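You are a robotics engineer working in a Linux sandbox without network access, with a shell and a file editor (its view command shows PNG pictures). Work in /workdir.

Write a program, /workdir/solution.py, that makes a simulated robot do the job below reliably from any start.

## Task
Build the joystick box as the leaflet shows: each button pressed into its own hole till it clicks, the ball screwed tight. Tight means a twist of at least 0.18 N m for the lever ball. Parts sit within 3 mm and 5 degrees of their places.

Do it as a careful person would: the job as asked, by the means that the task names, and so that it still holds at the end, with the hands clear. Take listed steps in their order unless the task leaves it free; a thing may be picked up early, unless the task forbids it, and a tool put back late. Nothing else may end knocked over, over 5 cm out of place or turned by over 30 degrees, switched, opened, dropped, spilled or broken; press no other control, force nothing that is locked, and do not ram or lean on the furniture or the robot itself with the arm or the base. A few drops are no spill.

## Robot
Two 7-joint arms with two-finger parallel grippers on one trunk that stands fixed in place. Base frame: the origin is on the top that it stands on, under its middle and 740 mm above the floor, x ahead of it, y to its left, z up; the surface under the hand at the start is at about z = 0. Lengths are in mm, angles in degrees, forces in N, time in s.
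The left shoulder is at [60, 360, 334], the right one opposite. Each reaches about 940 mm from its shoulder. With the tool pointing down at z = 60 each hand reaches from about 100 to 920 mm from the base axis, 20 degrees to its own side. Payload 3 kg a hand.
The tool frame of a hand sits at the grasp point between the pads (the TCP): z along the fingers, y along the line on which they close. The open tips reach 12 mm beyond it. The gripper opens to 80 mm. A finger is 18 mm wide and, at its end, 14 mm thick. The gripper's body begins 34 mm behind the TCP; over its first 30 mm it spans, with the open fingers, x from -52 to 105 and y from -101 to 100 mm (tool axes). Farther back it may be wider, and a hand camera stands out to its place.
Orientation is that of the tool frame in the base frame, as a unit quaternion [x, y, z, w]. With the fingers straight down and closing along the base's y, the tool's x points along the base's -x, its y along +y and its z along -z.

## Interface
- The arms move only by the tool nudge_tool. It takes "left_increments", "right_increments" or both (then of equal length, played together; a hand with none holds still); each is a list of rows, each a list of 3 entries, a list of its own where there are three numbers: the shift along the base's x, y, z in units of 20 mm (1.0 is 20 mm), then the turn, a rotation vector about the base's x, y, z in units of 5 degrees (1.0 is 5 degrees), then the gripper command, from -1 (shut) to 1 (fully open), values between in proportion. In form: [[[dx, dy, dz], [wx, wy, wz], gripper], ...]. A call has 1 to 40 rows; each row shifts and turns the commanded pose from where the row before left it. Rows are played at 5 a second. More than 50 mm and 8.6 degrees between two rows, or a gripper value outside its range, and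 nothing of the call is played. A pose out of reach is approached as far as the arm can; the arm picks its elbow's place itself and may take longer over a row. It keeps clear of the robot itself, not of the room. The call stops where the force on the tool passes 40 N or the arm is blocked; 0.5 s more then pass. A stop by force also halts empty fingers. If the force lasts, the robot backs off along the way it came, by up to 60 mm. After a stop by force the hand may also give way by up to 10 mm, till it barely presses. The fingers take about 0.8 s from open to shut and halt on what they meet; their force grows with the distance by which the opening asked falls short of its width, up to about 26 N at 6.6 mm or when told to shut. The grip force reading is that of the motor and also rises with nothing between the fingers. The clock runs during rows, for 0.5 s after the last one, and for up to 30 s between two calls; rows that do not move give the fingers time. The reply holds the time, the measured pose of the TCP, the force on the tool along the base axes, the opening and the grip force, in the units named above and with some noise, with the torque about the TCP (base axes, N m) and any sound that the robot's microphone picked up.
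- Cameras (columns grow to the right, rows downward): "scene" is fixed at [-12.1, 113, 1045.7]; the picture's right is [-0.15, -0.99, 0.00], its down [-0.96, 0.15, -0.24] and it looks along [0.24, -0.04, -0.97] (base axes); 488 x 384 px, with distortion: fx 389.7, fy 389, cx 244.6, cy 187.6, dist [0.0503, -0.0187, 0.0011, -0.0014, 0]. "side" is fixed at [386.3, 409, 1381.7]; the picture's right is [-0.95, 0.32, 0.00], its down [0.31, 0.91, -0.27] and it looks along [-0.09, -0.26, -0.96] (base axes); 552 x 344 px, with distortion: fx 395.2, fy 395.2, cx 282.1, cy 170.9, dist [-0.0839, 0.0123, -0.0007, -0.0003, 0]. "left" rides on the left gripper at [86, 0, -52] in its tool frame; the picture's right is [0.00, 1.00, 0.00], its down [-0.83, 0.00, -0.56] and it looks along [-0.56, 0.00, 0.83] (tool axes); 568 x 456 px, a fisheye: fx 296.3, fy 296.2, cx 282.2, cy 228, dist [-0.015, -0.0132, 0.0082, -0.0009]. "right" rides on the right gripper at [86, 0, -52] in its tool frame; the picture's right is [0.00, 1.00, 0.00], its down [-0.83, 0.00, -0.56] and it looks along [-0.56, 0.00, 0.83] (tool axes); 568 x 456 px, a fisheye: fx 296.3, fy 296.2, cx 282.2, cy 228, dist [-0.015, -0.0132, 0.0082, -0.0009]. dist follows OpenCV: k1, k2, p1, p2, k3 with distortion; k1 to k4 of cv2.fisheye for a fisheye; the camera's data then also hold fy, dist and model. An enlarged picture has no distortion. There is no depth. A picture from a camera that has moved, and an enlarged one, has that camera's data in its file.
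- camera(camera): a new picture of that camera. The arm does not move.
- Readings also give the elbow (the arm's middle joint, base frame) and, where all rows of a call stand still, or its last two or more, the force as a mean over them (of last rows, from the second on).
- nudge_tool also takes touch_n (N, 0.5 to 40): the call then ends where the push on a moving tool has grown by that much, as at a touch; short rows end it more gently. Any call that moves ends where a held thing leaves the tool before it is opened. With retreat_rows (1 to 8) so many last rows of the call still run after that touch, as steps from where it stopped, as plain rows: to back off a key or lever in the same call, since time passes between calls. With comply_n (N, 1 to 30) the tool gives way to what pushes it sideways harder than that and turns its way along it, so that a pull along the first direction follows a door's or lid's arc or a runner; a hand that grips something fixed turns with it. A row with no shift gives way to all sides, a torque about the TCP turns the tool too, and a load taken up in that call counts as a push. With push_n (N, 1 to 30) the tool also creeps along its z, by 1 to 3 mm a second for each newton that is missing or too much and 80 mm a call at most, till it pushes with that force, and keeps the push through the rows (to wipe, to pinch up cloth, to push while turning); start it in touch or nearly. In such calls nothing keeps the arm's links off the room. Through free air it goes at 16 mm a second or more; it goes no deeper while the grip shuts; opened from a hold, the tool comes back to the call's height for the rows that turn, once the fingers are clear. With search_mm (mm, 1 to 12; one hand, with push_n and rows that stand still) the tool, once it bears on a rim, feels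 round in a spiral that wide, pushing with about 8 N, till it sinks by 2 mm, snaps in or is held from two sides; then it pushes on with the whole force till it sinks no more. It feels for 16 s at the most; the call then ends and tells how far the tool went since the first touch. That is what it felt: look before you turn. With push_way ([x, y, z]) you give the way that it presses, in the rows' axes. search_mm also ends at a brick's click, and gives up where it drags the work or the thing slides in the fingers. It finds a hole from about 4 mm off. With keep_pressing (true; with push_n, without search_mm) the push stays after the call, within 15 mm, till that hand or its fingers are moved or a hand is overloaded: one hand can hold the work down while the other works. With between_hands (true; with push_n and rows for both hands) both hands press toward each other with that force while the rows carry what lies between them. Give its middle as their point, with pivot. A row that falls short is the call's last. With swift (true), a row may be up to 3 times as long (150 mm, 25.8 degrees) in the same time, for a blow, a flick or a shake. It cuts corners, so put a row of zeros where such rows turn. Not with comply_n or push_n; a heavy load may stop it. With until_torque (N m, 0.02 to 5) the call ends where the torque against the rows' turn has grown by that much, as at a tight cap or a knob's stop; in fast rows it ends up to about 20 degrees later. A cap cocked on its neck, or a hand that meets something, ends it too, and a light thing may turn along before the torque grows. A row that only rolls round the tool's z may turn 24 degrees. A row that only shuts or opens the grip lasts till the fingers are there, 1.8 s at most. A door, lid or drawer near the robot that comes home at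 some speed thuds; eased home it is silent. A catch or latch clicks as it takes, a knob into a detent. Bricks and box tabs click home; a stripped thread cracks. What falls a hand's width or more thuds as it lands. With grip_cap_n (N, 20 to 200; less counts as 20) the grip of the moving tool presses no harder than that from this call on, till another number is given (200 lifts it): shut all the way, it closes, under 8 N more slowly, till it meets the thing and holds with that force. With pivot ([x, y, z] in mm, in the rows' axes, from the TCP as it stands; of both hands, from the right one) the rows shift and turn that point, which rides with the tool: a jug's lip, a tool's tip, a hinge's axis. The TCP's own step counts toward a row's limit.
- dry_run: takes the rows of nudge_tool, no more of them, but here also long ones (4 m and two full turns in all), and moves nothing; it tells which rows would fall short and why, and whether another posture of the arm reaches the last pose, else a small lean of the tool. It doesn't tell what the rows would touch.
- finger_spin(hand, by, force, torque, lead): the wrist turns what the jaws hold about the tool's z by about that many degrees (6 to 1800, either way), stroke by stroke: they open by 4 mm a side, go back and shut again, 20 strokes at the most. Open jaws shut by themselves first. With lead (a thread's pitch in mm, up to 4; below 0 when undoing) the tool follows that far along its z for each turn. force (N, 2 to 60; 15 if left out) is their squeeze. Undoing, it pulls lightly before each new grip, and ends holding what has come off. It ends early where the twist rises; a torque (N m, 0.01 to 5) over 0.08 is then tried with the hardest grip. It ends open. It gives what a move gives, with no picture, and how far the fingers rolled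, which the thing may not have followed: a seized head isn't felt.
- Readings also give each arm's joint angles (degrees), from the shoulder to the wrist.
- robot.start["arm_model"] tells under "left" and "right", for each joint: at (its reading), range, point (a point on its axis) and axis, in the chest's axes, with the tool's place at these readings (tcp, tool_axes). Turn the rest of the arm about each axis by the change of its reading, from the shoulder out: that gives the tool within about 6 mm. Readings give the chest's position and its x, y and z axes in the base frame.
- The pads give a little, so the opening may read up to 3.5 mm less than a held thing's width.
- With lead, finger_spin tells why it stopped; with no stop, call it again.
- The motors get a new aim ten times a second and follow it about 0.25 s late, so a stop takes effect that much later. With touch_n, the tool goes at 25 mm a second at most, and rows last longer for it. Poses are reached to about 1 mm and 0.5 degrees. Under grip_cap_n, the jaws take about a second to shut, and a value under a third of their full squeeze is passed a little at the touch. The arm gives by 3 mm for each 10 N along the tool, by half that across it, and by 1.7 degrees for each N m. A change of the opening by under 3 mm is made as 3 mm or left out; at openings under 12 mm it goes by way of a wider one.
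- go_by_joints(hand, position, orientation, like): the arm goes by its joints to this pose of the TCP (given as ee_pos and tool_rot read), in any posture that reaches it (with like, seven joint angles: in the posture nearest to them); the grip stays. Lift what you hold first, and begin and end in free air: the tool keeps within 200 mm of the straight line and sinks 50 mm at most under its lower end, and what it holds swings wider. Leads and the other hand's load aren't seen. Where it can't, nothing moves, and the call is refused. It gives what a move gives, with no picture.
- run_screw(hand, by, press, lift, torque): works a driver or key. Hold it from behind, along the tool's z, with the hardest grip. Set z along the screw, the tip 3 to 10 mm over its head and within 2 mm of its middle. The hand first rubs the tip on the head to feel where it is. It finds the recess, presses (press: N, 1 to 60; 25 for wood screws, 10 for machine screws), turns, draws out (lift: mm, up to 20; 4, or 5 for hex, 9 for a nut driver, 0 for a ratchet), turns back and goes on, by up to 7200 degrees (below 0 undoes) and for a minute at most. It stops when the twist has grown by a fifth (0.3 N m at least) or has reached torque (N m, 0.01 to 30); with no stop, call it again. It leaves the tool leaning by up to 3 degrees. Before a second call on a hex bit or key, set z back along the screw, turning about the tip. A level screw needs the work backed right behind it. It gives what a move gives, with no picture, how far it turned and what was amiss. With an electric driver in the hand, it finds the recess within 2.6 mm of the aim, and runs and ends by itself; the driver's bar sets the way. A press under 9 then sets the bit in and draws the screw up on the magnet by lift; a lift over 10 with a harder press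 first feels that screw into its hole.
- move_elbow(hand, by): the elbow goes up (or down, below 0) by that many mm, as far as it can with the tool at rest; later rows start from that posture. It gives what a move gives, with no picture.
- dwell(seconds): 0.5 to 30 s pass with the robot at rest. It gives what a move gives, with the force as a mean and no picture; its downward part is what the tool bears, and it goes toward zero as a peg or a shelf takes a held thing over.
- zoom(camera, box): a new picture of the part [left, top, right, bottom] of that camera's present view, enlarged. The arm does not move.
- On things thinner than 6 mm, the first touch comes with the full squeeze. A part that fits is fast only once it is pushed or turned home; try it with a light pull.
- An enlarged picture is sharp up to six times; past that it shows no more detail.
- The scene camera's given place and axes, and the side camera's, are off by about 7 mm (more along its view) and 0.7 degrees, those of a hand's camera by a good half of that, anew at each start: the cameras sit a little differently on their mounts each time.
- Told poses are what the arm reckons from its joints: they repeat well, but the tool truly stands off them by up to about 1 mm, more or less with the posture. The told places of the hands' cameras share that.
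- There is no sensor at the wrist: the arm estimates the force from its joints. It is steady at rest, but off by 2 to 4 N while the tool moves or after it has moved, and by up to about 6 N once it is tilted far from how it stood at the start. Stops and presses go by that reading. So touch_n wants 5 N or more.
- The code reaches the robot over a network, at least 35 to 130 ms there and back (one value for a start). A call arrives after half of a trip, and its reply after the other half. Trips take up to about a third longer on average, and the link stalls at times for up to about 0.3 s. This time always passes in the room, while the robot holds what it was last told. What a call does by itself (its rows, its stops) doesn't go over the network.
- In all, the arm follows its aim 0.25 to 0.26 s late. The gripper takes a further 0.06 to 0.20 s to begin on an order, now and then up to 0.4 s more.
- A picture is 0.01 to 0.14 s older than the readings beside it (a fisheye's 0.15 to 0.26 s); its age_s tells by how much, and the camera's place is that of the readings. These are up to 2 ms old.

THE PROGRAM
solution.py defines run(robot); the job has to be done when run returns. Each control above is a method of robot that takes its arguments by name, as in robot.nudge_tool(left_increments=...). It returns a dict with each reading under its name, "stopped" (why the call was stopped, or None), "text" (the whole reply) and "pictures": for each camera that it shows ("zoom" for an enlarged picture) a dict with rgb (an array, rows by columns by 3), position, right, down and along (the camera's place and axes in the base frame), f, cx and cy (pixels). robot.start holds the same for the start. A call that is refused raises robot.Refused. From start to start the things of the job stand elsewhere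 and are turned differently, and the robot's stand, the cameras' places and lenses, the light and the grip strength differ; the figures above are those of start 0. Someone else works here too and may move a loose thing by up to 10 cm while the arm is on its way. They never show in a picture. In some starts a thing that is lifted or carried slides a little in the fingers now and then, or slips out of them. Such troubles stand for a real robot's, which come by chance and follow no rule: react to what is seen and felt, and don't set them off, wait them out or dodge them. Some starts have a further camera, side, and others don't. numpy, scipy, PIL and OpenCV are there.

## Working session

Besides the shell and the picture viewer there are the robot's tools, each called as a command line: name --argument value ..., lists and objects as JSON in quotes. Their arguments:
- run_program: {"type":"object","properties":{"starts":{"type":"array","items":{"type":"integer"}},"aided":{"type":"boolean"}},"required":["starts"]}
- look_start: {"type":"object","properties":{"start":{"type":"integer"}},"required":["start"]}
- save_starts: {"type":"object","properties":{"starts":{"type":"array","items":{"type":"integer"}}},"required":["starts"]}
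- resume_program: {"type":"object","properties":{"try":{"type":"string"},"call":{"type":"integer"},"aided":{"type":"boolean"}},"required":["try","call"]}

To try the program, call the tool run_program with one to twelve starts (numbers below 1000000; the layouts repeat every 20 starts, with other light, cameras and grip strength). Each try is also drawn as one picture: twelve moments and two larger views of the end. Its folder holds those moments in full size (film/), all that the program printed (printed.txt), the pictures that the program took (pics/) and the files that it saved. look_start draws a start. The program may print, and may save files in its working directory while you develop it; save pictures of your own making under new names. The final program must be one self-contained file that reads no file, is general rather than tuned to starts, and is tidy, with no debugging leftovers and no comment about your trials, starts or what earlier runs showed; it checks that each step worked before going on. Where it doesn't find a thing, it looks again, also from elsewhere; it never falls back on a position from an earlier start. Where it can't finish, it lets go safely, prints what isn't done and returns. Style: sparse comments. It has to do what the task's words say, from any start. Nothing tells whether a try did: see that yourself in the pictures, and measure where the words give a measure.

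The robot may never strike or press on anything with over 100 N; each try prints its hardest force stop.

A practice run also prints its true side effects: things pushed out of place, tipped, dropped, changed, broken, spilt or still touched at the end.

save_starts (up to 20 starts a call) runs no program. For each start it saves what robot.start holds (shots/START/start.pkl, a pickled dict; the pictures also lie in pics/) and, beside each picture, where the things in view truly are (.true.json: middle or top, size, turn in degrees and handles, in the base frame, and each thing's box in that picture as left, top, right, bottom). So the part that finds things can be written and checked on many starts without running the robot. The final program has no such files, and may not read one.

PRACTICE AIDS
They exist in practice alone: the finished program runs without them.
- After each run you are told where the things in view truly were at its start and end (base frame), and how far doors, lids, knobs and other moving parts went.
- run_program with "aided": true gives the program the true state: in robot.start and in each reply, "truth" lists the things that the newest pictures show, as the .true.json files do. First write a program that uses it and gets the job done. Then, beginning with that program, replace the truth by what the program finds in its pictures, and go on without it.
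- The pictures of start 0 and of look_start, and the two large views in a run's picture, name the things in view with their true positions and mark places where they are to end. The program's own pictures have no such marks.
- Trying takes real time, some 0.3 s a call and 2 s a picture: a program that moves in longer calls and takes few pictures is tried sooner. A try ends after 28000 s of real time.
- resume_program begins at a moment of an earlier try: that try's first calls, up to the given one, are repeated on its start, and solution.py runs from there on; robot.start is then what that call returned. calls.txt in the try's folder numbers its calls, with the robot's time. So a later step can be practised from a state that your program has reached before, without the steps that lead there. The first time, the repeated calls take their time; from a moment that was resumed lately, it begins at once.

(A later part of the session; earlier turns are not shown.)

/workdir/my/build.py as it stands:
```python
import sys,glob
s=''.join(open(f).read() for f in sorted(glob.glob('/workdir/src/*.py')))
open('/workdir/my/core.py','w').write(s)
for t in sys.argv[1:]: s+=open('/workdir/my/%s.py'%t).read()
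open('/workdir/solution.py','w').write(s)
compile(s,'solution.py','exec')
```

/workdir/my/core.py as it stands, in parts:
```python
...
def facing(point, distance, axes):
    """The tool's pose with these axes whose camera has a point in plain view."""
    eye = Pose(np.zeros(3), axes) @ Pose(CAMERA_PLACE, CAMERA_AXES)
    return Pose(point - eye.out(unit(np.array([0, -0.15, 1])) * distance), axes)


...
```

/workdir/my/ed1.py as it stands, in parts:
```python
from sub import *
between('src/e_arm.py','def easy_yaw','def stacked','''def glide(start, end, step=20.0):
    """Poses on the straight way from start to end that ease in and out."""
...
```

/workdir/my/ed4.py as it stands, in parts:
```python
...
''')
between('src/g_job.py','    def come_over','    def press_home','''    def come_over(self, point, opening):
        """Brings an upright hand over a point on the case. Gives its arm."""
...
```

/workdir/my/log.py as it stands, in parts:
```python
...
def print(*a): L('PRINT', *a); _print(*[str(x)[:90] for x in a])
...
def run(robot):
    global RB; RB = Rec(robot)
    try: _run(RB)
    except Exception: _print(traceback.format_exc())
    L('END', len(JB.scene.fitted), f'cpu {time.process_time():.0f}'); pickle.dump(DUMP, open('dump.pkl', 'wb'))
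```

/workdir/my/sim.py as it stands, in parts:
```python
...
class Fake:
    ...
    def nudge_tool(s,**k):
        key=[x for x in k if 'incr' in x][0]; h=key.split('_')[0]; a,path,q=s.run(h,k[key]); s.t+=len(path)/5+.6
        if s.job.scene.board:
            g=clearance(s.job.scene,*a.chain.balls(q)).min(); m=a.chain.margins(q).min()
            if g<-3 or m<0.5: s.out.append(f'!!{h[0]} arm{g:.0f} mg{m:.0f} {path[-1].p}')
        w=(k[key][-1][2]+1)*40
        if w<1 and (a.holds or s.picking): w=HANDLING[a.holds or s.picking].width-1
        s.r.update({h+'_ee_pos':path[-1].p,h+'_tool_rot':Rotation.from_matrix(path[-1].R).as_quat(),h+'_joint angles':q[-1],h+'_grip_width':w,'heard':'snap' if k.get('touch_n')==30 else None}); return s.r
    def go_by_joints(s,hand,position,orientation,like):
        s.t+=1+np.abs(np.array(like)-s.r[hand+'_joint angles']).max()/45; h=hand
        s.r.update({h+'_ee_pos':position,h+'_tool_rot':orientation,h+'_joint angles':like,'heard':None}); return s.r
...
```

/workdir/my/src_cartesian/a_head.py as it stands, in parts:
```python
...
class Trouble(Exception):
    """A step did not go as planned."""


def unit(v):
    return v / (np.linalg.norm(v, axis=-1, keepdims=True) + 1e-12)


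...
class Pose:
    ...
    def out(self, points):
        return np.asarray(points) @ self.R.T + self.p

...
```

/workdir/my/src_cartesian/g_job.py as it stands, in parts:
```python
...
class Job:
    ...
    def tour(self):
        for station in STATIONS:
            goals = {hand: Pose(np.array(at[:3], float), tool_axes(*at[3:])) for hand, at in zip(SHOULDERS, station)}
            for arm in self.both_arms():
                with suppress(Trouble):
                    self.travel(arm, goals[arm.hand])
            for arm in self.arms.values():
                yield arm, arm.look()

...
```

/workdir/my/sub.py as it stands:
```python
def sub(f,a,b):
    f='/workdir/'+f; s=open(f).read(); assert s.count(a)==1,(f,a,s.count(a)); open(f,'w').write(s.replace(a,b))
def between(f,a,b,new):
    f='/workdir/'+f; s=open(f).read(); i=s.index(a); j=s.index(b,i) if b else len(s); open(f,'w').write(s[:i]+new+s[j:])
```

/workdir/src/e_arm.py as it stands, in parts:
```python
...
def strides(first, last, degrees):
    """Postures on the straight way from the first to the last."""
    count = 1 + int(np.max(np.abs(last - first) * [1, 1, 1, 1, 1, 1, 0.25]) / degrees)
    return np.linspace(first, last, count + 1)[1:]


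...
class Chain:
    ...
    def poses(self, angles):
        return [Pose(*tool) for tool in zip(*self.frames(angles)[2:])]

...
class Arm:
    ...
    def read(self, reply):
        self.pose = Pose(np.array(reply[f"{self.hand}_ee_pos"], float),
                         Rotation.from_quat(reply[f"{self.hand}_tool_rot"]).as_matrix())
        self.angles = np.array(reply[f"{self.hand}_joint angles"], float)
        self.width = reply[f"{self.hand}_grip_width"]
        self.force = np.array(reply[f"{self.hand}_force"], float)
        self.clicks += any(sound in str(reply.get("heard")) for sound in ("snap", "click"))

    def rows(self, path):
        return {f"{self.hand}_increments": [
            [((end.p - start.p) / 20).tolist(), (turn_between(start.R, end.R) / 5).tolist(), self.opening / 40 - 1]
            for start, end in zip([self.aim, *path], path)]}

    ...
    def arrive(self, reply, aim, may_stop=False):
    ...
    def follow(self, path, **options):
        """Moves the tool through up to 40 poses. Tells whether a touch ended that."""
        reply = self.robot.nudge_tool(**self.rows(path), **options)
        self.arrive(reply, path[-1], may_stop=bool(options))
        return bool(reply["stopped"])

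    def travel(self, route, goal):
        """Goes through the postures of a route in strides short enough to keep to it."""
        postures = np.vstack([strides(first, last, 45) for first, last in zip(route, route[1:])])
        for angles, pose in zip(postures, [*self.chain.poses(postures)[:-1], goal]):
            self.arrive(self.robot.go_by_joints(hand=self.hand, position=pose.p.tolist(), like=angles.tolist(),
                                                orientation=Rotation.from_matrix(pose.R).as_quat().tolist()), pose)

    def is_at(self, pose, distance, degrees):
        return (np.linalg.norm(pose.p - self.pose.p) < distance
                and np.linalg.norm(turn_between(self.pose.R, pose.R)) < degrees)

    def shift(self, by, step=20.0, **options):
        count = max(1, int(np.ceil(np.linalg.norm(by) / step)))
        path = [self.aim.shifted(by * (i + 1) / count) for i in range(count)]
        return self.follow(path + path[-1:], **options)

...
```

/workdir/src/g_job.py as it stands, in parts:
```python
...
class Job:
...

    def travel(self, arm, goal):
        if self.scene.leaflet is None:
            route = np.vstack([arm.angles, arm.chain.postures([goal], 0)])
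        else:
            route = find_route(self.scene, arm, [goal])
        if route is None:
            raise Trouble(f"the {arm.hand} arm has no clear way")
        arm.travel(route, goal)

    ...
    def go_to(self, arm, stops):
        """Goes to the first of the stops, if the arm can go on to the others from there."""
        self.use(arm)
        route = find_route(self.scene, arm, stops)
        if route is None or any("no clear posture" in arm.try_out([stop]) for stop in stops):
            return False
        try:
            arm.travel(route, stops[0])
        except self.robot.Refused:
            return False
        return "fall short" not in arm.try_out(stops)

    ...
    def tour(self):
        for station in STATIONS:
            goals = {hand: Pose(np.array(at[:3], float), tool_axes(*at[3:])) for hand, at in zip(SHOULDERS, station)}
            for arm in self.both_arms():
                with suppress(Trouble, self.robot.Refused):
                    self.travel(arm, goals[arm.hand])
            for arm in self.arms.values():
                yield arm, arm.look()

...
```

run_program --starts '[200,205]' --aided true

```text
start 200: the program ran to its end; ended at 12 s after 11 calls; force stops 0; side effects: none; picture: runs/023_start200/film.png
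truly, at the start (base frame, mm): shaft sleeve middle [448.0, 341.0, 25.0], turned 175.0 degrees; dust washer middle [325.0, 361.0, 22.0], turned 90.0 degrees; large red arcade button middle [227.0, -95.0, 24.0], turned -146.0 degrees; large yellow arcade button middle [409.0, -63.0, 24.0], turned -78.0 degrees; large green arcade button middle [262.0, -32.0, 24.0], turned 108.0 degrees; large blue arcade button middle [430.0, -226.0, 24.0], turned -93.0 degrees; large white arcade button middle [113.0, -128.0, 15.0], turned 81.0 degrees; large orange arcade button middle [487.0, -134.0, 24.0], turned -144.0 degrees; small teal arcade button middle [317.0, -281.0, 13.0], turned 169.0 degrees; small purple arcade button middle [524.0, -57.0, 24.0], turned -83.0 degrees; lever ball middle [348.0, 472.0, 26.0], turned 154.0 degrees; joystick box leaflet middle [650.0, 135.0, 133.0], turned -90.0 degrees; joystick case middle [385.0, 135.0, 55.0], turned -90.0 degrees; peg rest middle [325.0, 395.0, 17.0], turned -90.0 degrees; grey project board middle [375.0, 135.0, 5.0], turned -90.0 degrees
truly, at the end (base frame, mm): shaft sleeve middle [448.0, 341.0, 25.0], turned 175.0 degrees; dust washer middle [325.0, 361.0, 22.0], turned 90.0 degrees; large red arcade button middle [227.0, -95.0, 24.0], turned -146.0 degrees; large yellow arcade button middle [409.0, -63.0, 24.0], turned -78.0 degrees; large green arcade button middle [262.0, -32.0, 24.0], turned 108.0 degrees; large blue arcade button middle [430.0, -226.0, 24.0], turned -93.0 degrees; large white arcade button middle [113.0, -128.0, 15.0], turned 81.0 degrees; large orange arcade button middle [487.0, -134.0, 24.0], turned -144.0 degrees; small teal arcade button middle [317.0, -281.0, 13.0], turned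 169.0 degrees; small purple arcade button middle [524.0, -57.0, 24.0], turned -83.0 degrees; lever ball middle [348.0, 472.0, 26.0], turned 154.0 degrees; joystick case middle [385.0, 135.0, 55.0], turned -90.0 degrees; peg rest middle [325.0, 395.0, 17.0], turned -90.0 degrees; grey project board middle [375.0, 135.0, 5.0], turned -90.0 degrees; joystick box leaflet middle [650.0, 135.0, 133.0], turned -90.0 degrees
Traceback (most recent call last):
  File "solution.py", line 1671, in run
    try: _run(RB)
         ~~~~^^^^
  File "solution.py", line 1579, in run
    job.work()
    ~~~~~~~~^^
  File "solution.py", line 1553, in work
    self.set_up()
    ~~~~~~~~~~~^^
  File "solution.py", line 1243, in set_up
    self.calibrate(arm)
    ~~~~~~~~~~~~~~^^^^^
  File "solution.py", line 1256, in calibrate
    self.use(arm)
    ~~~~~~~~^^^^^
  File "solution.py", line 1200, in use
    self.park(self.both_arms()[1])
    ~~~~~~~~~^^^^^^^^^^^^^^^^^^^^^
  File "solution.py", line 1196, in park
    self.travel(arm, PARKING[arm.hand])
    ~~~~~~~~~~~^^^^^^^^^^^^^^^^^^^^^^^^
  File "solution.py", line 1189, in travel
    route = find_route(self.scene, arm, [goal])
  File "solution.py", line 1625, in g
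    r = f(*a, **k); after(r, *a, **k); return r
                    ~~~~~^^^^^^^^^^^^
  File "solution.py", line 1661, in <lambda>
    wrapf(G, 'find_route', lambda r, sc, a, stops: r or L('    no route', a.hand, stops[0].p, 'tail', -stops[0].axis * 10))
                                                   ^^^^^^^^^^^^^^^^^^^^^^^^^^^^^^^^^^^^^^^^^^^^^^^^^^^^^^^^^^^^^^^^^^^^^^^
ValueError: The truth value of an array with more than one element is ambiguous. Use a.any() or a.all()

start 205: the program ran to its end; ended at 11 s after 10 calls; force stops 0; side effects: none; picture: runs/023_start205/film.png
truly, at the start (base frame, mm): shaft sleeve middle [459.0, 311.0, 25.0], turned 154.0 degrees; dust washer middle [325.0, 311.0, 22.0], turned 90.0 degrees; large red arcade button middle [194.0, -145.0, 16.0], turned 57.0 degrees; large yellow arcade button middle [440.0, -343.0, 16.0], turned -172.0 degrees; large green arcade button middle [210.0, -26.0, 19.0], turned 100.0 degrees; large blue arcade button middle [466.0, -179.0, 24.0], turned -169.0 degrees; large white arcade button middle [231.0, -271.0, 24.0], turned -82.0 degrees; large orange arcade button middle [459.0, -243.0, 24.0], turned -26.0 degrees; small teal arcade button middle [520.0, -197.0, 24.0], turned -86.0 degrees; small purple arcade button middle [454.0, -103.0, 24.0], turned 81.0 degrees; lever ball middle [490.0, 361.0, 26.0], turned -60.0 degrees; joystick box leaflet middle [646.0, 88.0, 133.0], turned -91.0 degrees; joystick case middle [385.0, 85.0, 55.0], turned -90.0 degrees
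truly, at the end (base frame, mm): shaft sleeve middle [459.0, 311.0, 25.0], turned 154.0 degrees; dust washer middle [325.0, 311.0, 22.0], turned 90.0 degrees; large red arcade button middle [194.0, -145.0, 16.0], turned 57.0 degrees; large yellow arcade button middle [440.0, -343.0, 16.0], turned -172.0 degrees; large green arcade button middle [210.0, -26.0, 19.0], turned 100.0 degrees; large blue arcade button middle [466.0, -179.0, 24.0], turned -169.0 degrees; large white arcade button middle [231.0, -271.0, 24.0], turned -82.0 degrees; large orange arcade button middle [459.0, -243.0, 24.0], turned -26.0 degrees; small teal arcade button middle [520.0, -197.0, 24.0], turned -86.0 degrees; small purple arcade button middle [454.0, -103.0, 24.0], turned 81.0 degrees; lever ball middle [490.0, 361.0, 26.0], turned -60.0 degrees; peg rest middle [325.0, 345.0, 17.0], turned -90.0 degrees; joystick case middle [385.0, 85.0, 55.0], turned -90.0 degrees; grey project board middle [375.0, 85.0, 5.0], turned -90.0 degrees; joystick box leaflet middle [646.0, 88.0, 133.0], turned -91.0 degrees
Traceback (most recent call last):
  File "solution.py", line 1671, in run
    try: _run(RB)
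         ~~~~^^^^
  File "solution.py", line 1579, in run
    job.work()
    ~~~~~~~~^^
  File "solution.py", line 1553, in work
    self.set_up()
    ~~~~~~~~~~~^^
  File "solution.py", line 1243, in set_up
    self.calibrate(arm)
    ~~~~~~~~~~~~~~^^^^^
  File "solution.py", line 1256, in calibrate
    self.use(arm)
    ~~~~~~~~^^^^^
  File "solution.py", line 1200, in use
    self.park(self.both_arms()[1])
    ~~~~~~~~~^^^^^^^^^^^^^^^^^^^^^
  File "solution.py", line 1196, in park
    self.travel(arm, PARKING[arm.hand])
    ~~~~~~~~~~~^^^^^^^^^^^^^^^^^^^^^^^^
  File "solution.py", line 1189, in travel
    route = find_route(self.scene, arm, [goal])
  File "solution.py", line 1625, in g
    r = f(*a, **k); after(r, *a, **k); return r
                    ~~~~~^^^^^^^^^^^^
  File "solution.py", line 1661, in <lambda>
    wrapf(G, 'find_route', lambda r, sc, a, stops: r or L('    no route', a.hand, stops[0].p, 'tail', -stops[0].axis * 10))
                                                   ^^^^^^^^^^^^^^^^^^^^^^^^^^^^^^^^^^^^^^^^^^^^^^^^^^^^^^^^^^^^^^^^^^^^^^^
ValueError: The truth value of an array with more than one element is ambiguous. Use a.any() or a.all()
```

```bash
cd /workdir && sed -i "s/stops: r or L('    no route'/stops: r is not None or L('    no route'/; s/_print(traceback.format_exc())/_print(traceback.format_exc()[-600:])/" my/log.py && python3 my/build.py log
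```

```text
(no output)
```

run_program --starts '[200,205]' --aided true

```text
start 200: the program ran to its end; ended at 657 s after 468 calls; force stops 0; side effects: none; picture: runs/024_start200/film.png
truly, at the start (base frame, mm): shaft sleeve middle [448.0, 341.0, 25.0], turned 175.0 degrees; dust washer middle [325.0, 361.0, 22.0], turned 90.0 degrees; large red arcade button middle [227.0, -95.0, 24.0], turned -146.0 degrees; large yellow arcade button middle [409.0, -63.0, 24.0], turned -78.0 degrees; large green arcade button middle [262.0, -32.0, 24.0], turned 108.0 degrees; large blue arcade button middle [430.0, -226.0, 24.0], turned -93.0 degrees; large white arcade button middle [113.0, -128.0, 15.0], turned 81.0 degrees; large orange arcade button middle [487.0, -134.0, 24.0], turned -144.0 degrees; small teal arcade button middle [317.0, -281.0, 13.0], turned 169.0 degrees; small purple arcade button middle [524.0, -57.0, 24.0], turned -83.0 degrees; lever ball middle [348.0, 472.0, 26.0], turned 154.0 degrees; joystick box leaflet middle [650.0, 135.0, 133.0], turned -90.0 degrees; joystick case middle [385.0, 135.0, 55.0], turned -90.0 degrees; peg rest middle [325.0, 395.0, 17.0], turned -90.0 degrees; grey project board middle [375.0, 135.0, 5.0], turned -90.0 degrees
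truly, at the end (base frame, mm): shaft sleeve middle [372.0, 221.0, 75.0], turned 177.0 degrees; dust washer middle [371.0, 221.0, 60.0], turned 92.0 degrees; large red arcade button middle [389.0, 130.0, 54.0], turned -151.0 degrees; large yellow arcade button middle [401.0, 88.0, 54.0], turned -78.0 degrees; large green arcade button middle [398.0, 46.0, 54.0], turned 119.0 degrees; large blue arcade button middle [345.0, 129.0, 54.0], turned -19.0 degrees; large white arcade button middle [357.0, 87.0, 54.0], turned -147.0 degrees; large orange arcade button middle [354.0, 45.0, 54.0], turned 175.0 degrees; small teal arcade button middle [443.0, 178.0, 54.0], turned 141.0 degrees; small purple arcade button middle [443.0, 138.0, 54.0], turned -7.0 degrees; lever ball middle [372.0, 221.0, 107.0], turned 98.0 degrees

start 205: the program ran to its end; ended at 765 s after 549 calls; force stops 0; side effects: none; picture: runs/024_start205/film.png
truly, at the start (base frame, mm): shaft sleeve middle [459.0, 311.0, 25.0], turned 154.0 degrees; dust washer middle [325.0, 311.0, 22.0], turned 90.0 degrees; large red arcade button middle [194.0, -145.0, 16.0], turned 57.0 degrees; large yellow arcade button middle [440.0, -343.0, 16.0], turned -172.0 degrees; large green arcade button middle [210.0, -26.0, 19.0], turned 100.0 degrees; large blue arcade button middle [466.0, -179.0, 24.0], turned -169.0 degrees; large white arcade button middle [231.0, -271.0, 24.0], turned -82.0 degrees; large orange arcade button middle [459.0, -243.0, 24.0], turned -26.0 degrees; small teal arcade button middle [520.0, -197.0, 24.0], turned -86.0 degrees; small purple arcade button middle [454.0, -103.0, 24.0], turned 81.0 degrees; lever ball middle [490.0, 361.0, 26.0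], turned -60.0 degrees; joystick box leaflet middle [646.0, 88.0, 133.0], turned -91.0 degrees; joystick case middle [385.0, 85.0, 55.0], turned -90.0 degrees
truly, at the end (base frame, mm): shaft sleeve middle [375.0, 174.0, 75.0], turned 154.0 degrees; dust washer middle [375.0, 174.0, 60.0], turned 90.0 degrees; large red arcade button middle [391.0, 82.0, 54.0], turned 144.0 degrees; large yellow arcade button middle [403.0, 40.0, 54.0], turned -101.0 degrees; large green arcade button middle [399.0, -2.0, 54.0], turned 25.0 degrees; large blue arcade button middle [347.0, 82.0, 54.0], turned -85.0 degrees; large white arcade button middle [359.0, 40.0, 54.0], turned 3.0 degrees; large orange arcade button middle [355.0, -2.0, 54.0], turned -42.0 degrees; small teal arcade button middle [444.0, 130.0, 54.0], turned -42.0 degrees; small purple arcade button middle [444.0, 90.0, 54.0], turned 85.0 degrees; lever ball middle [374.0, 174.0, 107.0], turned -86.0 degrees
```

```bash
cd /workdir; ls runs/024_start205; grep -v -e examine -e settled runs/024_start205/log.txt | cut -c1-200 | tail -75
```

```text
calls.txt
dump.pkl
film
film.png
log.txt
pics
printed.txt
solution.py
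[302 388]      nudge_tool {'touch_n': 30} [398.4, -2.4, 82.6] F [-3.1, -3.9, 11.3] w 0.0 None  []
[303 390]      nudge_tool {'touch_n': 30} [398.4, -2.3, 82.5] F [-4.6, -5.2, 16.4] w 0.0 None  []
[304 392]      nudge_tool {'touch_n': 30} [398.5, -2.3, 82.4] F [-6.0, -6.7, 21.7] w 0.0 None  []
[305 394]      nudge_tool {'touch_n': 30} [398.5, -2.2, 82.4] F [-4.3, -7.5, 23.3] w 0.0 None  []
[306 396]      nudge_tool {'touch_n': 30} [398.4, -2.4, 81.4] F [-5.3, -9.0, 26.2] w 0.0 snap  []
[315 405]      nudge_tool {'touch_n': 10} [465.7, -178.7, 36.6] F [-0.7, -0.9, 0.0] w 45.6 None  []
[318 410] PICKED blue right w 32.7 lean -0 q [ 24.2   8.9  -0.1 148.    0.7  23.1 -43.3]
[324 413]   held [ 0.1 -0.  12.5] -> [ 0.4 -0.1 11.9] lean -0.2 -> 0.1 sup 0.76 err [ 0.6 -0.1  0.3] tilt 0.1 0
[324 413]   case [385.7  85.1  59.1] -0.1 sup 0.89 err [-0.3 -0.9]
[330 420]      nudge_tool {'touch_n': 12} [345.9, 81.1, 78.7] F [-1.3, -0.7, -0.3] w 32.7 None  []
[333 423]   over seat 2.439632883685121 0.84 true [0.3 0.8 0.9] 0
[340 430]      nudge_tool {'touch_n': 6} [345.9, 81.8, 82.8] F [-0.3, -1.5, -0.4] w 0.0 None stopped in row 7 (right hand): TOUCH; the commanded  []
[341 431]      nudge_tool {'touch_n': 30} [345.9, 82.0, 82.6] F [-2.1, -2.0, 8.1] w 0.0 None  []
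[342 433]      nudge_tool {'touch_n': 30} [346.0, 82.0, 82.5] F [-3.1, -3.8, 12.6] w 0.0 None  []
[343 435]      nudge_tool {'touch_n': 30} [346.0, 82.1, 82.5] F [-4.5, -5.4, 17.6] w 0.0 None  []
[344 436]      nudge_tool {'touch_n': 30} [346.0, 82.1, 82.4] F [-4.9, -6.3, 20.1] w 0.0 None  []
[345 438]      nudge_tool {'touch_n': 30} [345.7, 82.1, 81.5] F [-6.0, -7.6, 23.5] w 0.0 snap  []
[351 447]     REFUSED go_by_joints it found no way there; nothing moved [ 231.3 -270.1  102. ] [ 74.8  35.4   0.  103.4   0.1  41.1 -47.7]
[354 447]     REFUSED go_by_joints it found no way there; nothing moved [ 231.3 -270.1  102. ] [ 74.8  35.4   0.  103.4   0.1  41.1 -40.2]
[357 447]     REFUSED go_by_joints it found no way there; nothing moved [ 231.3 -270.1  102. ] [ 74.8  35.4   0.  103.4   0.1  41.1 -55.2]
[360 447]     REFUSED go_by_joints it found no way there; nothing moved [ 231.3 -270.1  102. ] [ 74.8  35.4   0.  103.4   0.1  41.1 -32.7]
[363 447]     REFUSED go_by_joints it found no way there; nothing moved [ 231.3 -270.1  102. ] [ 74.8  35.4   0.  103.4   0.1  41.1 -62.7]
[366 447]     REFUSED go_by_joints it found no way there; nothing moved [ 231.3 -270.1  102. ] [ 74.8  35.4   0.  103.4   0.1  41.1 -25.2]
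[369 447]     REFUSED go_by_joints it found no way there; nothing moved [ 231.3 -270.1  102. ] [ 74.8  35.4   0.  103.4   0.1  41.1 -70.2]
[372 447]     REFUSED go_by_joints it found no way there; nothing moved [ 231.3 -270.1  102. ] [ 74.8  35.4   0.  103.4   0.1  41.1 -77.7]
[375 447]     REFUSED go_by_joints it found no way there; nothing moved [ 231.3 -270.1  102. ] [ 74.8  35.4   0.  103.4   0.1  41.1 -85.2]
[378 447]     REFUSED go_by_joints it found no way there; nothing moved [ 231.3 -270.1  102. ] [ 74.8  35.4   0.  103.4   0.1  41.1 -92.7]
[381 447]     REFUSED go_by_joints it found no way there; nothing moved [ 231.3 -270.1  102. ] [  74.8   35.4    0.   103.4    0.1   41.1 -100.2]
[390 458]      nudge_tool {'touch_n': 10} [230.9, -270.4, 36.6] F [0.2, 1.2, 0.2] w 46.2 None  []
[393 464] PICKED white left w 32.7 lean -5 q [ 71.9  33.3   2.3 107.9   3.6  35.  -43.9]
[400 468]   held [ 0.7  0.  12.7] -> [ 1.1 -0.  12.6] lean -5.1 -> -5.0 sup 0.75 err [-1.1  0.5  0.8] tilt 0.1 0
[400 468]   case [385.7  86.   59.3] -0.2 sup 0.88 err [-0.3  0. ]
[403 472]      nudge_tool {'touch_n': 12} [358.0, 40.3, 80.5] F [0.4, 0.4, 0.6] w 32.7 None  []
[406 475]   over seat 1.90533766687836 0.78 true [ 1.5 -0.2  0.7] 0
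[413 481]      nudge_tool {'touch_n': 6} [357.2, 40.4, 82.5] F [-0.2, 1.6, 1.7] w 0.0 None stopped in row 7 (left hand): TOUCH; the commanded p []
[414 483]      nudge_tool {'touch_n': 30} [357.2, 40.3, 82.3] F [-2.9, 4.4, 12.6] w 0.0 None  []
[415 485]      nudge_tool {'touch_n': 30} [357.2, 40.2, 82.2] F [-4.2, 5.9, 17.8] w 0.0 None  []
[416 486]      nudge_tool {'touch_n': 30} [357.3, 40.6, 81.2] F [-4.7, 6.4, 21.9] w 0.0 snap  []
[428 500]      nudge_tool {'touch_n': 10} [458.5, -242.6, 37.0] F [-0.2, -0.7, 0.2] w 46.2 None  []
[431 505] PICKED orange right w 32.7 lean -0 q [ 15.2   5.2   1.2 153.6   0.2  20.9 -45.4]
[437 508]   held [ 0.  -0.  12.9] -> [ 0.6 -0.  11.9] lean -0.2 -> 0.2 sup 0.73 err [-0.8 -0.4  1.3] tilt 0.3 0
[437 508]   case [386.2  85.4  60. ] -0.0 sup 0.80 err [ 0.2 -0.6]
[439 512]      nudge_tool {'touch_n': 12} [354.6, -1.9, 80.0] F [-0.3, -0.9, 0.2] w 32.7 None  []
[442 514]   over seat 1.1283755595986094 0.87 true [ 0.8  0.6 -0. ] 0
[449 520]      nudge_tool {'touch_n': 6} [354.6, -2.4, 82.5] F [-0.7, 0.3, -0.3] w 0.0 None stopped in row 7 (right hand): TOUCH; the commanded  []
[450 522]      nudge_tool {'touch_n': 30} [354.7, -2.3, 82.3] F [-3.1, -2.9, 10.0] w 0.0 None  []
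[451 524]      nudge_tool {'touch_n': 30} [354.7, -2.3, 82.2] F [-4.3, -4.3, 15.4] w 0.0 None  []
[452 526]      nudge_tool {'touch_n': 30} [354.6, -2.2, 81.4] F [-2.5, -5.5, 17.3] w 0.0 snap  []
[464 540]      nudge_tool {'touch_n': 10} [458.5, 311.8, 36.0] F [0.6, 0.4, 1.1] w 25.9 None  []
[467 545] PICKED sleeve left w 13.2 lean 0 q [  9.2   4.   -2.2 155.8   0.1  20.4 -67.3]
[472 547]   held [-0.8  0.  11.1] -> [-1.5 -0.1 11.2] lean 0.1 -> -0.1 sup 0.61 err [ 0.4 -1.3  0. ] tilt 0.3 0
[472 547]   case [386.5  85.8  58.6] 0.1 sup 0.89 err [ 0.5 -0.2]
[476 554]      nudge_tool {'touch_n': 7} [373.9, 175.1, 86.9] F [0.0, 1.0, 1.2] w 13.2 None  []
[479 557]   over seat -0.22306854382749464 0.69 true [-0.4  0.2  0.4] 0
[490 572]      nudge_tool {'touch_n': 10} [325.2, 311.2, 29.2] F [-0.4, 0.5, 1.3] w 49.7 None  []
[493 577] PICKED washer right w 36.2 lean 5 q [ 67.6  48.6   2.8  79.7  -8.2  54.3 -60. ]
[499 580]   held [-0.3 -0.   6.8] -> [-0.4 -0.   6.6] lean 5.2 -> 5.2 sup 0.64 err [-0.  -0.1 -0.4] tilt 0.2 0
[499 580]   case [386.   86.   59.2] -0.1 sup 0.91 err [0. 0.]
[505 587]      nudge_tool {'touch_n': 7} [374.7, 174.3, 98.7] F [0.1, -1.2, 1.4] w 36.2 None stopped in row 7 (right hand): TOUCH; the commanded  []
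[506 604]      nudge_tool {'push_n': 6, 'search_mm': 4, 'push_way': [0, 0, -1]} [373.9, 174.8, 98.6] F [-1.0, -1.4, 6.7] w 36.2 None  [[-0.4, 0.1, 0.0]]
[507 606]     short right [-1.5 -0.9 -3. ] [ 0.2 -0.  -0.2]
[508 606]   held [-0.4 -0.   6.6] -> [-0.3 -0.   6.4] lean 5.2 -> 5.4 sup 0.64 err [-0.2  0.1  0.5] tilt 0.3 0
[508 606]   case [386.3  86.1  59.2] -0.1 sup 0.91 err [0.3 0.1]
[514 613]      nudge_tool {'touch_n': 7} [374.8, 174.3, 98.0] F [-0.2, 1.0, 0.1] w 36.2 None stopped in row 7 (right hand): TOUCH; the commanded  []
[515 618]      nudge_tool {'push_n': 6, 'search_mm': 4, 'push_way': [0, 0, -1]} [374.8, 174.6, 72.5] F [0.0, -1.1, 0.1] w 36.2 None stopped in row 3 (right hand): it sank and bears again, or is held f
[518 621]   over seat 0.7192504229888996 0.62 true [ 0.6 -0.1 -0.2] 0
[529 634]      nudge_tool {'touch_n': 10} [490.1, 361.1, 24.8] F [-0.5, 1.4, 0.3] w 47.2 None  []
[532 639] PICKED ball left w 32.7 lean -0 q [ -0.4   9.2   0.3 150.8  -0.4  19.9 -45. ]
[537 641]   held [ 0.1  0.  -0.7] -> [ 0.5 -0.  -1.1] lean -0.0 -> -0.0 sup 0.76 err [-0.1  0.2  0.7] tilt 0.2 0
[537 641]   case [386.6  85.9  59.1] 0.1 sup 0.84 err [-0.4 -0.1]
[542 647]      nudge_tool {'touch_n': 7} [374.5, 173.7, 110.8] F [-0.1, 0.7, 1.2] w 32.7 None stopped in row 5 (left hand): TOUCH; the commanded p []
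[543 712]      finger_spin {'hand': 'left', 'by': 1800, 'force': 15, 'torque': 0.25, 'lead': 1.0} [374.2, 173.8, 106.4] F [0.1, 0.0, 2.7] w 51.0 None  [1060.0]
[544 759]      finger_spin {'hand': 'left', 'by': 1800, 'force': 15, 'torque': 0.25, 'lead': 1.0} [374.3, 174.2, 104.4] F [-0.5, -0.5, 0.4] w 50.8 None the twist at the wrist rose to the torque asked 
[547 761]   over seat 0.3677094880035412 0.90 true [-0.5  0.1 -0.6] 0
[549 764] END 11 cpu 82
```

View /workdir/runs/024_start205/film.png

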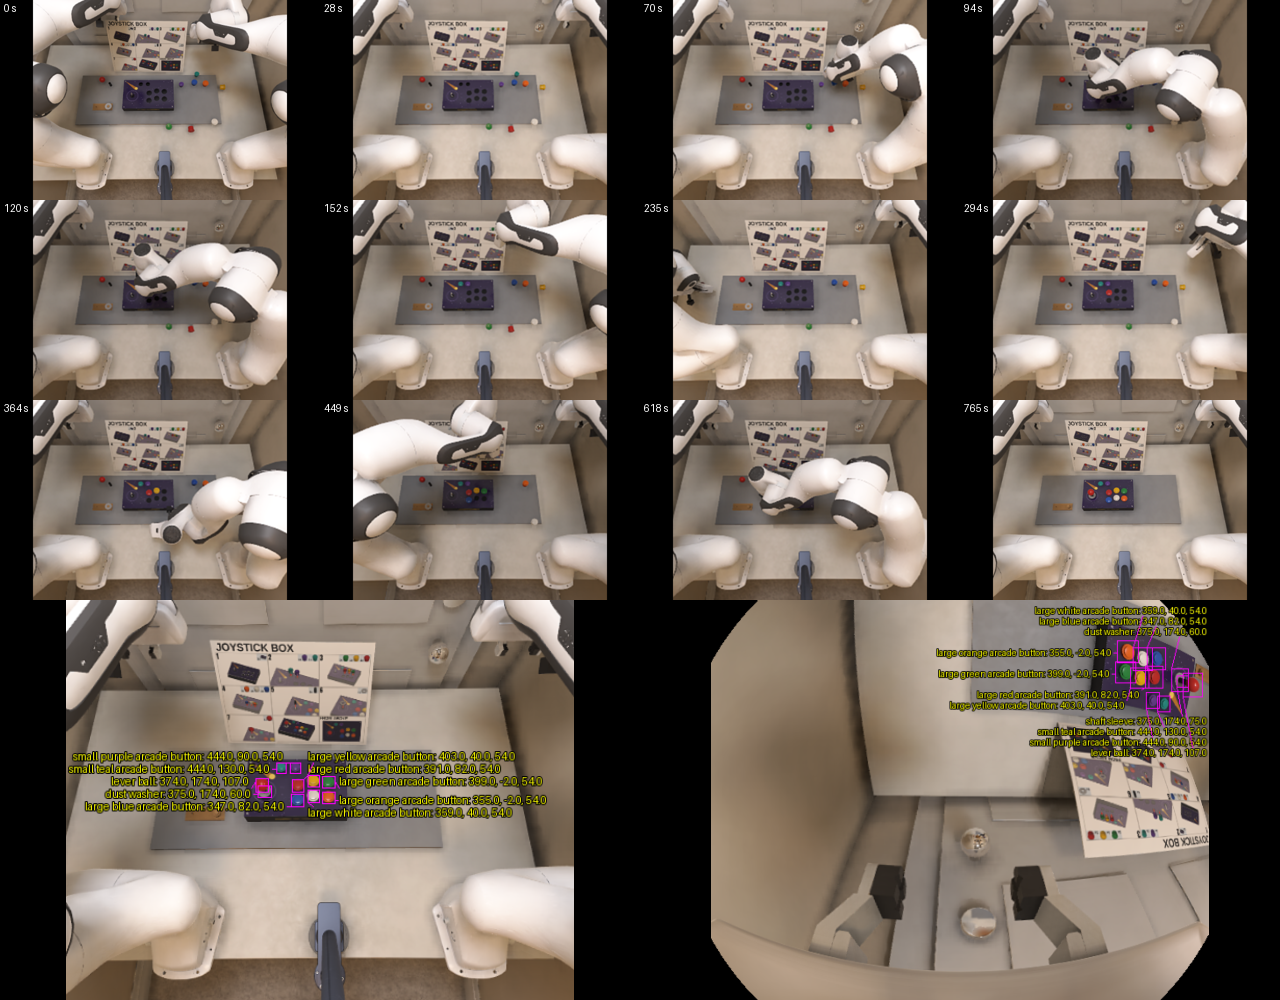

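```bash
cd /workdir/my && cat > ed5.py <<'EOF'
from sub import *
between('src/e_arm.py','    def travel','    def is_at','''    def travel(self, route, goal):
        """Goes through the postures of a route in strides short enough to keep to it."""
        postures = np.vstack([route[0], *(strides(first, last, 45) for first, last in zip(route, route[1:]))])
        for first, last, pose in zip(postures, postures[1:], [*self.chain.poses(postures)[1:-1], goal]):
            try:
                reply = self.robot.go_by_joints(hand=self.hand, position=pose.p.tolist(), like=last.tolist(),
                                                orientation=Rotation.from_matrix(pose.R).as_quat().tolist())
            except self.robot.Refused:
                self.follow([*self.chain.poses(strides(first, last, 1.2))[:-1], pose, pose])
            else:
                self.arrive(reply, pose)
            if not self.is_at(pose, 10, 5):
                raise Blocked(f"the {self.hand} arm fell short")

''')
sub('src/a_head.py','''    """A step did not go as planned."""
''','''    """A step did not go as planned."""


class Blocked(Trouble):
    """An arm cannot get where it should."""
''')
sub('src/g_job.py','raise Trouble(f"the {arm.hand} arm has no clear way")','raise Blocked(f"the {arm.hand} arm has no clear way")')
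sub('src/g_job.py','''        except self.robot.Refused:
            return False''','''        except Blocked:
            return False''')
s=open('/workdir/src/g_job.py').read()
s=s.replace('''with suppress(Trouble, self.robot.Refused):
                    self.travel(arm, goals''','''with suppress(Blocked):
                    self.travel(arm, goals''').replace('''with suppress(Trouble, self.robot.Refused):
                self.travel(arm, facing(middle''','''with suppress(Blocked):
                self.travel(arm, facing(middle''').replace('''with suppress(Trouble, self.robot.Refused):
                    self.travel(arm, facing(seat''','''with suppress(Trouble):
                    self.travel(arm, facing(seat''')
open('/workdir/src/g_job.py','w').write(s)
sub('src/e_arm.py','''        reply = self.robot.nudge_tool(**self.rows(path), **options)
''','''        try:
            reply = self.robot.nudge_tool(**self.rows(path), **options)
        except self.robot.Refused as refusal:
            raise Blocked(refusal) from refusal
''')
EOF
python3 ed5.py && cd .. && python3 my/build.py log && cat > my/rep.py <<'EOF'
import sys,re,glob
for d in sorted(sum((glob.glob(f'/workdir/runs/{a}*') for a in sys.argv[1:]),[])):
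    L=open(d+'/log.txt').read().splitlines(); out=[]
    for l in L:
        if re.search('PRINT|SET DOWN|POSTURE|ELBOW|REFUSED|no route|dry |SURVEY missing \[.+\]|END|thud|crack|search_mm',l):
            l=re.sub(r"nudge_tool \{'push_n.*?\}",'SEARCH',l); l=re.sub(r'\s+',' ',l); out.append(l[:150])
    print('==',d.split('/')[-1]); print('\n'.join(out[:22])); 
    if len(out)>22: print('   ...',len(out)); print(out[-1])
EOF
```

```text
(no output)
```

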